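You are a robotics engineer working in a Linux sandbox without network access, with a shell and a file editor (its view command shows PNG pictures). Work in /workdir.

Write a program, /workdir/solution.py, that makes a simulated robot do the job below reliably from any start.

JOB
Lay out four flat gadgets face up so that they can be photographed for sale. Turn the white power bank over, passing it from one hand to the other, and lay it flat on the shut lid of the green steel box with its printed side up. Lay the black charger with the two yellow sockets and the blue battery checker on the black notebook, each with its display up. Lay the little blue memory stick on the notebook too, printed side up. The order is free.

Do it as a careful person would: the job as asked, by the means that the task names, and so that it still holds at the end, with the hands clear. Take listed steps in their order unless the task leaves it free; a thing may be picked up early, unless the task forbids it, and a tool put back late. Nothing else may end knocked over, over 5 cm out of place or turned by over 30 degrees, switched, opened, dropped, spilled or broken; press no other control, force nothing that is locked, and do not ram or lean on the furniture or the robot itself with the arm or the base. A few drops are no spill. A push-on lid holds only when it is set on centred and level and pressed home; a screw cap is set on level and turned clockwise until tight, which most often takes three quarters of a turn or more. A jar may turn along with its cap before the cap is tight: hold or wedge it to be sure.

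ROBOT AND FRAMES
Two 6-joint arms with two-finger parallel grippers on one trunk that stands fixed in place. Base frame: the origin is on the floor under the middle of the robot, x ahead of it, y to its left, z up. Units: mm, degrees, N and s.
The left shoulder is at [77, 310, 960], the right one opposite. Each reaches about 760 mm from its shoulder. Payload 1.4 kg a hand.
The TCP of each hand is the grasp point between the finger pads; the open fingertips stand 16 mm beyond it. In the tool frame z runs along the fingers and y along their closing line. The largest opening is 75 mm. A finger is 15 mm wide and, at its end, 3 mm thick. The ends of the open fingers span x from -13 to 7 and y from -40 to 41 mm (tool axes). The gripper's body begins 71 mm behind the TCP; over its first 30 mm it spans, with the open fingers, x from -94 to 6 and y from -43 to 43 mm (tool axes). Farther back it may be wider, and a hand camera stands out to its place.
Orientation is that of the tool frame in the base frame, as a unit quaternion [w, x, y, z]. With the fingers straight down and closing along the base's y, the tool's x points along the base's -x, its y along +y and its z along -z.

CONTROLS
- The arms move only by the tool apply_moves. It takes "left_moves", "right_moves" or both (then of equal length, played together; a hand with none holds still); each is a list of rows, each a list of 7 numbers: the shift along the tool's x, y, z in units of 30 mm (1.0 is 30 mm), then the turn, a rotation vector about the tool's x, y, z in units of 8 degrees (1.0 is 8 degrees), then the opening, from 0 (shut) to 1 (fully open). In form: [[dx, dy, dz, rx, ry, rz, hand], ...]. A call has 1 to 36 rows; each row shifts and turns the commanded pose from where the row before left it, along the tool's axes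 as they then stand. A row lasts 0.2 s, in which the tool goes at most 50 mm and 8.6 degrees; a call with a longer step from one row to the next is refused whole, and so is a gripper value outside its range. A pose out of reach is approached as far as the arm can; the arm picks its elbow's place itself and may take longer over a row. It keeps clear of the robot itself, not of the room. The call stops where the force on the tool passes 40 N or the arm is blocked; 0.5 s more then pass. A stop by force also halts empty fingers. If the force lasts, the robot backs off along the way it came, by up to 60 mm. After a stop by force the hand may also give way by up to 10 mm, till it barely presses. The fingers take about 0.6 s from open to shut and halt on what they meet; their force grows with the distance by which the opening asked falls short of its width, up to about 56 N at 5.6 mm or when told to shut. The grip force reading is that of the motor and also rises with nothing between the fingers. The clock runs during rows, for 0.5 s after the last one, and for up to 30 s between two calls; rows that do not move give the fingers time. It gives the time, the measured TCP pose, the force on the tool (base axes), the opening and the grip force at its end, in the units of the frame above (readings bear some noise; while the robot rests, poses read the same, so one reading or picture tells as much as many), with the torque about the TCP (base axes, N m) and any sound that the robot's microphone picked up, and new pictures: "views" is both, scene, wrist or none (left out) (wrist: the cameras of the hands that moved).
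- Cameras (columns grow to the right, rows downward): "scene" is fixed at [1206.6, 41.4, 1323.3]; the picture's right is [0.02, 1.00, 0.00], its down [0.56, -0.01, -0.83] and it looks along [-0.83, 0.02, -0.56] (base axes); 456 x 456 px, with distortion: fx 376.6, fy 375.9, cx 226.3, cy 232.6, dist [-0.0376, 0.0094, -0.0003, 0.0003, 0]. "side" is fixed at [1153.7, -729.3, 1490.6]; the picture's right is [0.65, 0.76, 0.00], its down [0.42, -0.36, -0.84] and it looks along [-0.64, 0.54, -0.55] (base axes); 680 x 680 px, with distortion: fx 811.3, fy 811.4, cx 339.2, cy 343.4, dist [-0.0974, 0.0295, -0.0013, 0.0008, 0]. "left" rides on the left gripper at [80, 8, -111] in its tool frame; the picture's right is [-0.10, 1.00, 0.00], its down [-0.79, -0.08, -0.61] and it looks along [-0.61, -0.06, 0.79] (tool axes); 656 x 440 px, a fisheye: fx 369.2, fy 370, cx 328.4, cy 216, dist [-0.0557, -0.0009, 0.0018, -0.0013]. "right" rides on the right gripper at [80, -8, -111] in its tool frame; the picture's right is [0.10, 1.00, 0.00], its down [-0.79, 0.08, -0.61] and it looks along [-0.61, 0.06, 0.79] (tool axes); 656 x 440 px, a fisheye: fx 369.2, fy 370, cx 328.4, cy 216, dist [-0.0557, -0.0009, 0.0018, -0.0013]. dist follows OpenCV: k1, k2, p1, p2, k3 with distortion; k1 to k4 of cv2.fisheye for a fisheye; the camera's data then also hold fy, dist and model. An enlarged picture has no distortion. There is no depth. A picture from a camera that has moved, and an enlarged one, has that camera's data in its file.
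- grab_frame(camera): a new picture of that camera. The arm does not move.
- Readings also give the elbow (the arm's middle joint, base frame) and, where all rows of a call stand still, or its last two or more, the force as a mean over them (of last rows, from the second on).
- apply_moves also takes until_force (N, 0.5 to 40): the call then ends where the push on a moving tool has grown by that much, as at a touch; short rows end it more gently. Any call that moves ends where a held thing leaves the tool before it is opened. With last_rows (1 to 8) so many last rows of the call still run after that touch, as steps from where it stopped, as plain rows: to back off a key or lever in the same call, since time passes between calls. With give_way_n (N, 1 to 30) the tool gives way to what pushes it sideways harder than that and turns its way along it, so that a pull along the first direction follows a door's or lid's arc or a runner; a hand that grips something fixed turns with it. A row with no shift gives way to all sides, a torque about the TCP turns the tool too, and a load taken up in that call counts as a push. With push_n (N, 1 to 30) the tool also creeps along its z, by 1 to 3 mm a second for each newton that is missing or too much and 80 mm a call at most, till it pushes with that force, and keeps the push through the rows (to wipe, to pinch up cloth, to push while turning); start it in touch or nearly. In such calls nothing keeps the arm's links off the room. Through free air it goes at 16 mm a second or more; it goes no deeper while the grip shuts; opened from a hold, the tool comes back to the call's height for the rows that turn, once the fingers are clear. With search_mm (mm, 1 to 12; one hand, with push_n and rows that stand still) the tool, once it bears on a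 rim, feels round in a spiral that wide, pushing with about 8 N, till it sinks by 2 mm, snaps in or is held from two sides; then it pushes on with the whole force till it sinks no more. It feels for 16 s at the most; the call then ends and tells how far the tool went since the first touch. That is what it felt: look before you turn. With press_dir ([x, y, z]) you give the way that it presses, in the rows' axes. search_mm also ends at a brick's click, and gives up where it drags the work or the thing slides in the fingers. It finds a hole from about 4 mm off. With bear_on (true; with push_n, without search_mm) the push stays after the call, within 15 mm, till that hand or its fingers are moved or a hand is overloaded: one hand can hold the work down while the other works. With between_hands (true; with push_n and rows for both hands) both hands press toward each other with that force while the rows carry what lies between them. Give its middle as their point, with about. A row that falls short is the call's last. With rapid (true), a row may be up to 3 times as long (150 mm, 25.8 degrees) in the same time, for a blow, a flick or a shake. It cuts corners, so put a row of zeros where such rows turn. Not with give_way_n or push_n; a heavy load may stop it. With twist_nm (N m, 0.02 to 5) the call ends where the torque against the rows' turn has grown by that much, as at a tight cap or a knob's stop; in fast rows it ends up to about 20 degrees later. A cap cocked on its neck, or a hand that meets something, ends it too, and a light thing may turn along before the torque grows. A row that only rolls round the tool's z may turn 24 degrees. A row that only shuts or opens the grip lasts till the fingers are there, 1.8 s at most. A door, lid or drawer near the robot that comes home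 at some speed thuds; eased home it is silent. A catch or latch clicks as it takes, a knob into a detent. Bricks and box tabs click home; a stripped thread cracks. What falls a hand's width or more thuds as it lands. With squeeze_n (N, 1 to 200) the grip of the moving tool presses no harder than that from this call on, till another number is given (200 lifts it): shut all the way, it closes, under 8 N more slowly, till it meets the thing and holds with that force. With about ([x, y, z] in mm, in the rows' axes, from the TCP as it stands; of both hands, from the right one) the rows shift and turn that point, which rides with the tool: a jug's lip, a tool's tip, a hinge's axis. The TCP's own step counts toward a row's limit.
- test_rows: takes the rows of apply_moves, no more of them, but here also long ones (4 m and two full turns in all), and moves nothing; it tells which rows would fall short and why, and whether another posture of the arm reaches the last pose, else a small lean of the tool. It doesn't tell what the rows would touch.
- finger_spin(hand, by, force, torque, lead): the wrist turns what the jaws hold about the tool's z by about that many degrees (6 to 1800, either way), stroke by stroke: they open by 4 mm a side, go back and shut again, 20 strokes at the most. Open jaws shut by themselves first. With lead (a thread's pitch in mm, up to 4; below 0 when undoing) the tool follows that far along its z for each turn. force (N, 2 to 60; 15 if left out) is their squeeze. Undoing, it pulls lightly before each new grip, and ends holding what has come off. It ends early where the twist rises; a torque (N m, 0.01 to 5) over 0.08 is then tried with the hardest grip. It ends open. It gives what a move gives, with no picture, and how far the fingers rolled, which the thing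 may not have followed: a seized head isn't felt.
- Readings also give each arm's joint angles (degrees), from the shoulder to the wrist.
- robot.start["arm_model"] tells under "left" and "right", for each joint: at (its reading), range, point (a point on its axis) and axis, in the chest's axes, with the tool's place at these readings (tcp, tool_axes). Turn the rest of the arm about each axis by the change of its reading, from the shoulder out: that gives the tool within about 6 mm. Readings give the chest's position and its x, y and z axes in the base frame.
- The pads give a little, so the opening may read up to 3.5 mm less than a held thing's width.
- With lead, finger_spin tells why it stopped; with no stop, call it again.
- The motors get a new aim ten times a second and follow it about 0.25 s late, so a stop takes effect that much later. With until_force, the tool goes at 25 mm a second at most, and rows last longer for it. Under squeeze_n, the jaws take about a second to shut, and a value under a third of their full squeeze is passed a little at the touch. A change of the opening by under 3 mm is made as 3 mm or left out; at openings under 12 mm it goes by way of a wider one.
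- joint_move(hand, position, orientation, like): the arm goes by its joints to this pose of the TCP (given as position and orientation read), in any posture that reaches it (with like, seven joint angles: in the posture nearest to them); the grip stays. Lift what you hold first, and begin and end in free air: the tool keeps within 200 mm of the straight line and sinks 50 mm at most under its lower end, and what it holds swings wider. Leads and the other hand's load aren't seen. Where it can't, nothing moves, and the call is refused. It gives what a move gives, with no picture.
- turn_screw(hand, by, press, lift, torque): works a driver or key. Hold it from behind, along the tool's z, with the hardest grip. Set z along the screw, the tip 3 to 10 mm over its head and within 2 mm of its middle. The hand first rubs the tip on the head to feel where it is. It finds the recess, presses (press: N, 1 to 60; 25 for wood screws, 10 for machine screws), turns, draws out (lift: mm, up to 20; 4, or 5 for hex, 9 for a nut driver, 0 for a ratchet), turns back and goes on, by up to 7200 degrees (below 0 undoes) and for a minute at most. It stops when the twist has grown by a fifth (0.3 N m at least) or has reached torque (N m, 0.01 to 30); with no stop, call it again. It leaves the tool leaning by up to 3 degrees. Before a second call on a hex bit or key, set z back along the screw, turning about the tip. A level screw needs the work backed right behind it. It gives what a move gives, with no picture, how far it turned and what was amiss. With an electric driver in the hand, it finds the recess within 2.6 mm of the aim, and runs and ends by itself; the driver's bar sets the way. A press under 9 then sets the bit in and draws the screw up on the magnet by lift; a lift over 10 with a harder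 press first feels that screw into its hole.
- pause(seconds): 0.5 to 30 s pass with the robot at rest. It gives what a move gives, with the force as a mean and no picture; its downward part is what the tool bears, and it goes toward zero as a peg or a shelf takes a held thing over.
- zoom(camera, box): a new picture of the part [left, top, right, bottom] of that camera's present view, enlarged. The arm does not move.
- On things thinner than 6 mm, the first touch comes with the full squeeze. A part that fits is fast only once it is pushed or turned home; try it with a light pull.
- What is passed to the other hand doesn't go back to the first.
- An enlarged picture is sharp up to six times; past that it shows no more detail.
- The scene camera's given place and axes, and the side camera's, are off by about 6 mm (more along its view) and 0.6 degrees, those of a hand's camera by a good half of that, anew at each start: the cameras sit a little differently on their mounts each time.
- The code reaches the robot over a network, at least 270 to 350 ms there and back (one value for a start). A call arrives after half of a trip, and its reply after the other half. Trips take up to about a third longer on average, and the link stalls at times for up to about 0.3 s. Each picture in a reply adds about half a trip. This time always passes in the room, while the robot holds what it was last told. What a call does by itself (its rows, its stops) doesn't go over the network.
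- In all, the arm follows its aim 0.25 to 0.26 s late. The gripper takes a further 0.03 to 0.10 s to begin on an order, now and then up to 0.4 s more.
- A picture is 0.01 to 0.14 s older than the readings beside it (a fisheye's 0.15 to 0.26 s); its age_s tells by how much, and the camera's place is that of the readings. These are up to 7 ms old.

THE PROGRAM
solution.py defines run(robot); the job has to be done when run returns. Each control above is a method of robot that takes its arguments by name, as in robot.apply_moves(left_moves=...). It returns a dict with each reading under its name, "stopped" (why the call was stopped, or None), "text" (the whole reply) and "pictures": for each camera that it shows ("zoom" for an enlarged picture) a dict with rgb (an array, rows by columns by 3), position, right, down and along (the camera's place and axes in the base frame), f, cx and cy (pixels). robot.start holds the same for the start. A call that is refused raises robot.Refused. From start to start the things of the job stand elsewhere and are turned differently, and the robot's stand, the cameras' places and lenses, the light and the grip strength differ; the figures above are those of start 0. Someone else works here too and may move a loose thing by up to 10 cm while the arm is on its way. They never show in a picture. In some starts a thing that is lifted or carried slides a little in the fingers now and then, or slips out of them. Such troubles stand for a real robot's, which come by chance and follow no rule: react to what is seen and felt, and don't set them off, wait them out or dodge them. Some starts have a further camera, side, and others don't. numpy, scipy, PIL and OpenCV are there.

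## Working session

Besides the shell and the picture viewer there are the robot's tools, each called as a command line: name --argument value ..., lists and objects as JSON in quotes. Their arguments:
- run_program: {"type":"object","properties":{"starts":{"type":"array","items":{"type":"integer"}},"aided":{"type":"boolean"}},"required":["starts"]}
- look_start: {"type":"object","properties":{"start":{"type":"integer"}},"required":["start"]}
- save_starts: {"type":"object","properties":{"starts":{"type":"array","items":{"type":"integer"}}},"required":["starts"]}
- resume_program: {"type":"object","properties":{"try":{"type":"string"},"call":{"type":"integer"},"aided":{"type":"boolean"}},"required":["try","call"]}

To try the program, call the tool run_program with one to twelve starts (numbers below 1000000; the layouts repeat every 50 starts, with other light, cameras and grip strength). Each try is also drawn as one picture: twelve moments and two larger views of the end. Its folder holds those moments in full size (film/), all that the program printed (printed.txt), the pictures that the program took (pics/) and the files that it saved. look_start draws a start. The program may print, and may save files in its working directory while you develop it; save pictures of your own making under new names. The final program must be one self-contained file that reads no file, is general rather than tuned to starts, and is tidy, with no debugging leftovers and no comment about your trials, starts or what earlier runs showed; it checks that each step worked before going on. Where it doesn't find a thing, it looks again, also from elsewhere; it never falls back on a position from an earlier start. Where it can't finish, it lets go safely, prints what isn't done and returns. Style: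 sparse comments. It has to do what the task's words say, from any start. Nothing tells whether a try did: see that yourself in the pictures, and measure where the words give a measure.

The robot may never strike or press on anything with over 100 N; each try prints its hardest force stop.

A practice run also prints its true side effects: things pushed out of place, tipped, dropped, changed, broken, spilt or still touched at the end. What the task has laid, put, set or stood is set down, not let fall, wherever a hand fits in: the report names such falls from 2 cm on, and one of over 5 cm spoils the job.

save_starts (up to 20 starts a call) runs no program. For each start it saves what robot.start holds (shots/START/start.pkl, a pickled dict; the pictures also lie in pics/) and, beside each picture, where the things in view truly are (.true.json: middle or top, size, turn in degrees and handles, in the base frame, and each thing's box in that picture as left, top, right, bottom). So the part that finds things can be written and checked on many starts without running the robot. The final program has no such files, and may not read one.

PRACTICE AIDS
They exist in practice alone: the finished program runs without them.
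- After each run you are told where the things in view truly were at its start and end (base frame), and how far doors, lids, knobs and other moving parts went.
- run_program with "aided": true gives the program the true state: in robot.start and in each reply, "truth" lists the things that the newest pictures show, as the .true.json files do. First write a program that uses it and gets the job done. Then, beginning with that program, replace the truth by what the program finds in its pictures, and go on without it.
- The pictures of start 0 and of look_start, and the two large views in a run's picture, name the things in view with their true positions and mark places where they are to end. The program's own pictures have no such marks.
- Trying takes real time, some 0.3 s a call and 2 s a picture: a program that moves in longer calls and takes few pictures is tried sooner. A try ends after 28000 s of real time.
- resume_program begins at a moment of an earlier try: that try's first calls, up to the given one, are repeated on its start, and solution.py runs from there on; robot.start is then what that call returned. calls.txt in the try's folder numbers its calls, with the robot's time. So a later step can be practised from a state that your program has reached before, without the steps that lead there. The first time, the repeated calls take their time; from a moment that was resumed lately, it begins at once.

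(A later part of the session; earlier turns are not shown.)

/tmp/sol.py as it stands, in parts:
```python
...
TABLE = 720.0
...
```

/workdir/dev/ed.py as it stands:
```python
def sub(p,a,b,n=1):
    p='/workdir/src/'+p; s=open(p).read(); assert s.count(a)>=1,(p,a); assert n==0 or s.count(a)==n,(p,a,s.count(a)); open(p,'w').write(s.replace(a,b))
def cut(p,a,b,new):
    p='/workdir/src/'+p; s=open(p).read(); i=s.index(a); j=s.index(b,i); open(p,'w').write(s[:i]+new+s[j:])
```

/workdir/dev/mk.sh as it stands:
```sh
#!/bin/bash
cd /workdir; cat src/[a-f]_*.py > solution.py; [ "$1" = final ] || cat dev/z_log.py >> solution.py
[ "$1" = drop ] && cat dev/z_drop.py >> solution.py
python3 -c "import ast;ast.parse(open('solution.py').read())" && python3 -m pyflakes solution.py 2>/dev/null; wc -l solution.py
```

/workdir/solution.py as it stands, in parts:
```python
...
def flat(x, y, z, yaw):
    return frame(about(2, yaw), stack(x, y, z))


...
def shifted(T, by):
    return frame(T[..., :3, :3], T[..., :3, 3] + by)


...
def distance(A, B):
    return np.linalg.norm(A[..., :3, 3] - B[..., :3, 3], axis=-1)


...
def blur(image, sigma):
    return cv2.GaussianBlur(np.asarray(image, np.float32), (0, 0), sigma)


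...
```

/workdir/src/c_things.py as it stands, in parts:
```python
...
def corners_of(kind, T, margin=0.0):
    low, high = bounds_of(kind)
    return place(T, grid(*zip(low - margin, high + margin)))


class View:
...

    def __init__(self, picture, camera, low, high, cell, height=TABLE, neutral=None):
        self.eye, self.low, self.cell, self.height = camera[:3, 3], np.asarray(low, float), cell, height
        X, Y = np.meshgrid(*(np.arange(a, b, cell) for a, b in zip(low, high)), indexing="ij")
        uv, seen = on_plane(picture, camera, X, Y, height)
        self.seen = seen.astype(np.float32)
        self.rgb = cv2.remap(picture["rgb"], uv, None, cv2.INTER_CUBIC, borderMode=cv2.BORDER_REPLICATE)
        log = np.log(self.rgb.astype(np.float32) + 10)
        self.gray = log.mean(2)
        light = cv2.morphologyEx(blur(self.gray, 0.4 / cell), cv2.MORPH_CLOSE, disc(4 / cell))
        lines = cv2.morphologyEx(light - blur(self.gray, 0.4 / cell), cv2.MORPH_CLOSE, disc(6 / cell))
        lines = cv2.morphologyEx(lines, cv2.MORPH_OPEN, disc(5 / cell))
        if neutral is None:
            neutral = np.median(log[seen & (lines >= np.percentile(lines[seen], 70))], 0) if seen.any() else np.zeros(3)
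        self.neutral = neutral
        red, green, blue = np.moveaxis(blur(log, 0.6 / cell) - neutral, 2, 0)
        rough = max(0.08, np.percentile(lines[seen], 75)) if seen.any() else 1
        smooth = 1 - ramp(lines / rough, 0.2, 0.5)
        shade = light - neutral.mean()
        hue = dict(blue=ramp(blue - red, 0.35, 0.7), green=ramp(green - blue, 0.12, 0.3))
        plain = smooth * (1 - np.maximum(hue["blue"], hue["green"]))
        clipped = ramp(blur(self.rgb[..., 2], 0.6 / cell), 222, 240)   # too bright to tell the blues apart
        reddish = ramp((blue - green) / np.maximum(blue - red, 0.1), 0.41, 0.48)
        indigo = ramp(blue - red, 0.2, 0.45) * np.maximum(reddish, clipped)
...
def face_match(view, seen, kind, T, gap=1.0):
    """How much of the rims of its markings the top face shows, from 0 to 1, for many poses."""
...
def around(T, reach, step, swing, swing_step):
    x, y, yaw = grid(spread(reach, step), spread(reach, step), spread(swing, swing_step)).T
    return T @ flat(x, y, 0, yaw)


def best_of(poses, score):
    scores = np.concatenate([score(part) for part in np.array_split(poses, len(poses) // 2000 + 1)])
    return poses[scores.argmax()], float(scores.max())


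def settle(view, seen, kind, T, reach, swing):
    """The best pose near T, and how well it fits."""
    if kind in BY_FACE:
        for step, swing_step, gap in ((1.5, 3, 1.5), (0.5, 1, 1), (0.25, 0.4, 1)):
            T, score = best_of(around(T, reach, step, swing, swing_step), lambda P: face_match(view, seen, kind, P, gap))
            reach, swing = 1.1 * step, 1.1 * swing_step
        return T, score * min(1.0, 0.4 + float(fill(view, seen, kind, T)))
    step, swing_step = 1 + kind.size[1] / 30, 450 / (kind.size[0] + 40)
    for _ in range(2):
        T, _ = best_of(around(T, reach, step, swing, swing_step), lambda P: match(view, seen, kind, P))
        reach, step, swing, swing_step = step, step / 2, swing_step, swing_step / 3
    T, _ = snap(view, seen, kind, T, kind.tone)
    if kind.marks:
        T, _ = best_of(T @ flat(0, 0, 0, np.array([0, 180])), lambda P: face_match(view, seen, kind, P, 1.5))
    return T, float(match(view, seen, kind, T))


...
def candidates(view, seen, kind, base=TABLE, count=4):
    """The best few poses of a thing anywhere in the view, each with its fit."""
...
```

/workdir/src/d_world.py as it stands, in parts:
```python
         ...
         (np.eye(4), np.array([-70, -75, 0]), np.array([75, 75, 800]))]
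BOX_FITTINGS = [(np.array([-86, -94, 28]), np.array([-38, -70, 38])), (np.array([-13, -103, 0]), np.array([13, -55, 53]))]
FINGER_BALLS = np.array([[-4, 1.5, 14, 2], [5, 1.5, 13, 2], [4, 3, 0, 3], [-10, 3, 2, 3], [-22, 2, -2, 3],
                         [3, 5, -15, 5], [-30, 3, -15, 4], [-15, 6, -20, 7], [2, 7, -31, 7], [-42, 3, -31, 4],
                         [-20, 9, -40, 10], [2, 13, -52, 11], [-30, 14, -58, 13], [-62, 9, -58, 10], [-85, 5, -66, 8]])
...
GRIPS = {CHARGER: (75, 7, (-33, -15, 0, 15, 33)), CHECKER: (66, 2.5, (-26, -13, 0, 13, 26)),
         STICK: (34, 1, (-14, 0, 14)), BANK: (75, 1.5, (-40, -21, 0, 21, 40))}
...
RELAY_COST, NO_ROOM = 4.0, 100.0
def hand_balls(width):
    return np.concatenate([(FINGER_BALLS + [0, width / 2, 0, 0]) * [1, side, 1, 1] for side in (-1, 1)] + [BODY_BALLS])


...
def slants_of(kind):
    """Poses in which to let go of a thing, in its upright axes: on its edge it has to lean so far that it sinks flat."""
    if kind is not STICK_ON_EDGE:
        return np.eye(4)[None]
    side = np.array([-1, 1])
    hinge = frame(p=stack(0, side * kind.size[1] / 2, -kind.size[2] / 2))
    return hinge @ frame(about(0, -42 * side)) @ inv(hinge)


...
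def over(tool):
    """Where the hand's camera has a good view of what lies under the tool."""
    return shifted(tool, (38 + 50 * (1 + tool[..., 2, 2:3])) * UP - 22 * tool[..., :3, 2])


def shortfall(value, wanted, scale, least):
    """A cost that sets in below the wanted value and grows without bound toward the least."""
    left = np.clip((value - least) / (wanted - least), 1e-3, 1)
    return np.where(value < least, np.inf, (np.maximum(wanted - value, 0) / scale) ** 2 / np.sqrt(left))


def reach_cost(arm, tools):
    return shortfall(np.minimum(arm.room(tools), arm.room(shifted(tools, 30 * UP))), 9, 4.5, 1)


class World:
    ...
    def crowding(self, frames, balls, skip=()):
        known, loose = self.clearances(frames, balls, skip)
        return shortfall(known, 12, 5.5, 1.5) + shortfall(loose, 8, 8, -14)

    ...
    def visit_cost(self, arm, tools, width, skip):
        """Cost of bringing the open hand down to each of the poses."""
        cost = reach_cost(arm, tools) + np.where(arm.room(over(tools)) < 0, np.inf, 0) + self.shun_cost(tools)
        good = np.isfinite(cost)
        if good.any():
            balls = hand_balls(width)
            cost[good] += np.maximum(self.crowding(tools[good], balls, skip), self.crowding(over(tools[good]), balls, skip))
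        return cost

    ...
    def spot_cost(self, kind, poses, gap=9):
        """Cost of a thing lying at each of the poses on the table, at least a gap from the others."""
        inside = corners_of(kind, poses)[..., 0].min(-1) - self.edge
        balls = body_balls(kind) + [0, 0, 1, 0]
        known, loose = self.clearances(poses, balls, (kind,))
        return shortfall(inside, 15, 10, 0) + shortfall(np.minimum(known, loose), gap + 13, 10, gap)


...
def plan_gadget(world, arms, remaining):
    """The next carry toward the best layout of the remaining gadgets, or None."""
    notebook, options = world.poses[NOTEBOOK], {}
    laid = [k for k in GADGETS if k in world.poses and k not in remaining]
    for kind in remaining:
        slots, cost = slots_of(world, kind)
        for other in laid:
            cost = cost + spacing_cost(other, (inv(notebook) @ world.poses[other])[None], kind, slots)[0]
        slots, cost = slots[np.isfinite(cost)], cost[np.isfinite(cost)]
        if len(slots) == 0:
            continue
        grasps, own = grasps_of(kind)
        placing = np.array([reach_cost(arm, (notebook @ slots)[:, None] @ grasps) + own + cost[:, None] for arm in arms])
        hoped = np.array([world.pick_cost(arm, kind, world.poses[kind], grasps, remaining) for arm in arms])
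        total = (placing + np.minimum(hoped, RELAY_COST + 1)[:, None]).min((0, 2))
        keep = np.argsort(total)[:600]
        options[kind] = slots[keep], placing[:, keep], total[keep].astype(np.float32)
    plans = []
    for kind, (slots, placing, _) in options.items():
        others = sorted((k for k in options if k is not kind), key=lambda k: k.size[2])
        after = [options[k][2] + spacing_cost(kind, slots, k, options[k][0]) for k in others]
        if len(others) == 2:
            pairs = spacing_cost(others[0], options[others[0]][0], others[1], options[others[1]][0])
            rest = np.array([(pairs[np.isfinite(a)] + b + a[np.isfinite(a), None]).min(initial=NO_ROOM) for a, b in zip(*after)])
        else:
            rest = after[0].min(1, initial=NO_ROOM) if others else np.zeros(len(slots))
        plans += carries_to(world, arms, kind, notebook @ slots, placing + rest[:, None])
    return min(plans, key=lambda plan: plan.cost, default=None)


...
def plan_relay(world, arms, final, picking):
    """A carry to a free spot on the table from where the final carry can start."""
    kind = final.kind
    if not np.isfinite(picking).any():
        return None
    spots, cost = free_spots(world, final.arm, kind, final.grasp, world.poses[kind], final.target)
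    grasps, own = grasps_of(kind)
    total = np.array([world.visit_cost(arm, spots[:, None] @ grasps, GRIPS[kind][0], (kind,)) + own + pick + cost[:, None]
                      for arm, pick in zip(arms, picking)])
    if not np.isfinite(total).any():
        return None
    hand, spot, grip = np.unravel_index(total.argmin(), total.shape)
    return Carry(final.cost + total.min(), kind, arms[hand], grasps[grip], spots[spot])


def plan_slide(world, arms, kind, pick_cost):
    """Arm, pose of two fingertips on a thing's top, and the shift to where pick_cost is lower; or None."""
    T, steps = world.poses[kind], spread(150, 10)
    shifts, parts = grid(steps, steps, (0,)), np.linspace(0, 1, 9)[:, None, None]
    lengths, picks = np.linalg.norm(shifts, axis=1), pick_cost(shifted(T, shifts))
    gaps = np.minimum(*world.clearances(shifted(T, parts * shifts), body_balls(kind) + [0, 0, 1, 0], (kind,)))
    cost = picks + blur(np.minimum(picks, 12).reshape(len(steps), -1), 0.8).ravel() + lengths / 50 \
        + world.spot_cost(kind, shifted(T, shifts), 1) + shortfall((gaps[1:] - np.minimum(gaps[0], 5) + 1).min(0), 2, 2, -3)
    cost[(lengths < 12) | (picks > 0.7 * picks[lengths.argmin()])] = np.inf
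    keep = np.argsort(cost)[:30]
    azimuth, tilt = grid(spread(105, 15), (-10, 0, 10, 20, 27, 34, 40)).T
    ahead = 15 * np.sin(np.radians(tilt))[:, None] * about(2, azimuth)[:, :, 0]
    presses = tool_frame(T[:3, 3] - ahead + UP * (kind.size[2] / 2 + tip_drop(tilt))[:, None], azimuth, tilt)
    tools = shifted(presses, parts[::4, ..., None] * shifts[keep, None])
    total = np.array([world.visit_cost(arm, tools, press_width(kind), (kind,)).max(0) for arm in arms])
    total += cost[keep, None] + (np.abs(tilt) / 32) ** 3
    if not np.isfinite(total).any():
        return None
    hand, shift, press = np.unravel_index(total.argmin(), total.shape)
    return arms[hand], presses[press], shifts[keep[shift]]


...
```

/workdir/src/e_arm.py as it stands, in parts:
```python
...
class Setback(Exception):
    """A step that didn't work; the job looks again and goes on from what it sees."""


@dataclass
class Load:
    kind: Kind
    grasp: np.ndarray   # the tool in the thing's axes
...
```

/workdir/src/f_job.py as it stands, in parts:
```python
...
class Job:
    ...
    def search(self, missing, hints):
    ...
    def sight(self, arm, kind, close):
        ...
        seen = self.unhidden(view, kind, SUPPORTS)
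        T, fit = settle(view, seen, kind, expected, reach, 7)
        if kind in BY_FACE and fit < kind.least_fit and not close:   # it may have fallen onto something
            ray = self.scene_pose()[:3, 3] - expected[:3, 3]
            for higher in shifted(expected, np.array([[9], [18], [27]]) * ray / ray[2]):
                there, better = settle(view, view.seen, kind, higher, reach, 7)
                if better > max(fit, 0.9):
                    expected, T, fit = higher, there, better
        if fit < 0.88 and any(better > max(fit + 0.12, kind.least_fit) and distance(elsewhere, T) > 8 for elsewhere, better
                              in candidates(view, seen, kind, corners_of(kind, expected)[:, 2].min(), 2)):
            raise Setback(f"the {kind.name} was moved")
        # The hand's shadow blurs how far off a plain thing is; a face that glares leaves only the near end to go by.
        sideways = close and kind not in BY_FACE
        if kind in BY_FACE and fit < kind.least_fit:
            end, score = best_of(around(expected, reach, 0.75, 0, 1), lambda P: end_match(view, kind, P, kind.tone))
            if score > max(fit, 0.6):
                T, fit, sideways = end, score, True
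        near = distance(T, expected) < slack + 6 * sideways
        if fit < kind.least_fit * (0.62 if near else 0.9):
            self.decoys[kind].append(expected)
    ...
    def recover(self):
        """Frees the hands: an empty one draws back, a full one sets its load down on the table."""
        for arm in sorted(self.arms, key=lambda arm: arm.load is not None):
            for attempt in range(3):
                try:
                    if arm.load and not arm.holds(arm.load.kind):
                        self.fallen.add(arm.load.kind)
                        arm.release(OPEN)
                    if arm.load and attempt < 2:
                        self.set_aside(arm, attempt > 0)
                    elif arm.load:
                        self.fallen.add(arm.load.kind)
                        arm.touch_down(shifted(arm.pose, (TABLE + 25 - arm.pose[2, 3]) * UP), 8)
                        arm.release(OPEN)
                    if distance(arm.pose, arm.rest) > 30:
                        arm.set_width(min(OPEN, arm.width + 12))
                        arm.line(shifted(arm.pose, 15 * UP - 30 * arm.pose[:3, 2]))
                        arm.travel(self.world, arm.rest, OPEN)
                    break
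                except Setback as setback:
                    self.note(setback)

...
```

```bash
cd /workdir/dev && cat > /tmp/e1.py <<'E'
from ed import *
sub('c_things.py','''            T, score = best_of(around(T, reach, step, swing, swing_step), lambda P: face_match(view, seen, kind, P, gap))
''','''            poses = around(T, reach, step, swing, swing_step)
            T, score = best_of(poses, lambda P: face_match(view, seen, kind, P, gap))
''')
sub('d_world.py','''BOX_FITTINGS = [(np.array([-86, -94, 28]), np.array([-38, -70, 38])), (np.array([-13, -103, 0]), np.array([13, -55, 53]))]
''','''BOX_FITTINGS = [(np.array([-86, -94, 28]), np.array([-38, -70, 38])),
                (np.array([-13, -103, 0]), np.array([13, -55, 53]))]
''')
sub('d_world.py','''"""Poses in which to let go of a thing, in its upright axes: on its edge it has to lean so far that it sinks flat."""''',
 '''"""Poses in which to let go of a thing, in its upright axes; on its edge it leans so far that it sinks flat."""''')
sub('d_world.py','''            balls = hand_balls(width)
            cost[good] += np.maximum(self.crowding(tools[good], balls, skip), self.crowding(over(tools[good]), balls, skip))
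''','''            balls, low = hand_balls(width), tools[good]
            cost[good] += np.maximum(self.crowding(low, balls, skip), self.crowding(over(low), balls, skip))
''')
sub('d_world.py','''        placing = np.array([reach_cost(arm, (notebook @ slots)[:, None] @ grasps) + own + cost[:, None] for arm in arms])
''','''        tools = (notebook @ slots)[:, None] @ grasps
        placing = np.array([reach_cost(arm, tools) + own + cost[:, None] for arm in arms])
''')
sub('d_world.py','''            rest = np.array([(pairs[np.isfinite(a)] + b + a[np.isfinite(a), None]).min(initial=NO_ROOM) for a, b in zip(*after)])
''','''            rest = np.array([(pairs[np.isfinite(a)] + b + a[np.isfinite(a), None]).min(initial=NO_ROOM)
                             for a, b in zip(*after)])
''')
sub('d_world.py','''    total = np.array([world.visit_cost(arm, spots[:, None] @ grasps, GRIPS[kind][0], (kind,)) + own + pick + cost[:, None]
                      for arm, pick in zip(arms, picking)])
''','''    tools = spots[:, None] @ grasps
    total = np.array([world.visit_cost(arm, tools, GRIPS[kind][0], (kind,)) + own + pick + cost[:, None]
                      for arm, pick in zip(arms, picking)])
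''')
sub('d_world.py','''    cost = picks + blur(np.minimum(picks, 12).reshape(len(steps), -1), 0.8).ravel() + lengths / 50 \\
        + world.spot_cost(kind, shifted(T, shifts), 1) + shortfall((gaps[1:] - np.minimum(gaps[0], 5) + 1).min(0), 2, 2, -3)
''','''    cost = picks + blur(np.minimum(picks, 12).reshape(len(steps), -1), 0.8).ravel() + lengths / 50
    cost += world.spot_cost(kind, shifted(T, shifts), 1)
    cost += shortfall((gaps[1:] - np.minimum(gaps[0], 5) + 1).min(0), 2, 2, -3)
''')
sub('f_job.py','''        if fit < 0.88 and any(better > max(fit + 0.12, kind.least_fit) and distance(elsewhere, T) > 8 for elsewhere, better
                              in candidates(view, seen, kind, corners_of(kind, expected)[:, 2].min(), 2)):
            raise Setback(f"the {kind.name} was moved")
''','''        if fit < 0.88:
            for elsewhere, better in candidates(view, seen, kind, corners_of(kind, expected)[:, 2].min(), 2):
                if better > max(fit + 0.12, kind.least_fit) and distance(elsewhere, T) > 8:
                    raise Setback(f"the {kind.name} was moved")
''')
sub('e_arm.py','''    """A step that didn't work; the job looks again and goes on from what it sees."""

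''','''    """A step that didn't work; the job looks again and goes on from what it sees."""


SETBACKS = (Setback, ValueError)   # a fit or a plan with nothing to go on raises the latter

''')
sub('f_job.py','except Setback as setback:','except SETBACKS as setback:',2)
E
PYTHONPATH=. python3 /tmp/e1.py && ./mk.sh final && cd .. && awk 'length>120{print FILENAME":"FNR": "length}' src/*.py; python3 - <<'E'
import ast,re,collections
src=open('/workdir/solution.py').read(); t=ast.parse(src)
names=collections.Counter(n.id for n in ast.walk(t) if isinstance(n,ast.Name) and isinstance(n.ctx,ast.Load))
attrs=collections.Counter(n.attr for n in ast.walk(t) if isinstance(n,ast.Attribute) and isinstance(n.ctx,ast.Load))
for n in ast.walk(t):
    if isinstance(n,(ast.FunctionDef,ast.ClassDef)) and not names[n.name] and not attrs[n.name] and not n.name.startswith('__'): print('unused def',n.name)
    if isinstance(n,ast.Attribute) and isinstance(n.ctx,ast.Store) and not attrs[n.attr]: print('unused attr',n.attr)
for n in t.body:
    if isinstance(n,ast.Assign):
        for x in ast.walk(n.targets[0]):
            if isinstance(x,ast.Name) and not names[x.id]: print('unused const',x.id)
for f in ast.walk(t):
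    if isinstance(f,ast.FunctionDef):
        st={x.id for x in ast.walk(f) if isinstance(x,ast.Name) and isinstance(x.ctx,ast.Store)}|{a.arg for a in f.args.args}
        ld={x.id for x in ast.walk(f) if isinstance(x,ast.Name) and isinstance(x.ctx,ast.Load)}
        u=st-ld-{'_','self'}
        if u: print(f.name,u)
print([l for l in src.split('\n') if re.search(r'open\(|pickle|truth|trial|debug|TODO',l)])
E
cat dev/z_drop.py
```

```text
1887 solution.py
unused attr neutral
[]

# ======== DEV: lets things go once on their way, to practise the recovery
_DROP = {}
_send2 = Arm.send
def _drop_send(s, rows):
    if not _DROP:
        rng = np.random.default_rng(int(abs(s.link.robot.start["pictures"]["scene"]["position"][0]) * 10))
        _DROP.update({k: rng.uniform(0.4, 0.95) for k in _DROP_KINDS})
    names = [f.name for f in _tb.extract_stack()]
    if s.load and _DROP.get(s.load.kind) and "travel" in names and len(rows) > 6:
        k = max(1, int(len(rows) * _DROP[s.load.kind])); _DROP[s.load.kind] = None
        _send2(s, rows[:k]); _log(f"DROP after {k} of {len(rows)} rows", s.load.kind, s.pose @ inv(s.load.grasp))
        _send2(s, [[0, 0, 0, 0, 0, 0, 1]] * 5 + [[0, 0, 0, 0, 0, 0, 0]] * 4)
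        s.command, s.bias = read_pose(s.link.reply, s.hand), np.zeros(6)
        raise Setback("DROP " + s.load.kind.name)
    _send2(s, rows)
Arm.send = _drop_send
_DROP_KINDS = GADGETS
```

```bash
cd /workdir/dev && grep -n "neutral" ../src/*.py z_log.py | cut -c1-140; cat > /tmp/e2.py <<'E'
from ed import *
sub('c_things.py','cell, height=TABLE, neutral=None):','cell, height=TABLE):')
sub('c_things.py','''        if neutral is None:
            neutral = np.median(log[seen & (lines >= np.percentile(lines[seen], 70))], 0) if seen.any() else np.zeros(3)
        self.neutral = neutral
''','''        neutral = np.median(log[seen & (lines >= np.percentile(lines[seen], 70))], 0) if seen.any() else np.zeros(3)
''')
E
PYTHONPATH=. python3 /tmp/e2.py && ./mk.sh
```

```text
../src/c_things.py:48:    def __init__(self, picture, camera, low, high, cell, height=TABLE, neutral=None):
../src/c_things.py:59:        if neutral is None:
../src/c_things.py:60:            neutral = np.median(log[seen & (lines >= np.percentile(lines[seen], 70))], 0) if seen.any() else np.zeros(
../src/c_things.py:61:        self.neutral = neutral
../src/c_things.py:62:        red, green, blue = np.moveaxis(blur(log, 0.6 / cell) - neutral, 2, 0)
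../src/c_things.py:65:        shade = light - neutral.mean()
1999 solution.py
```

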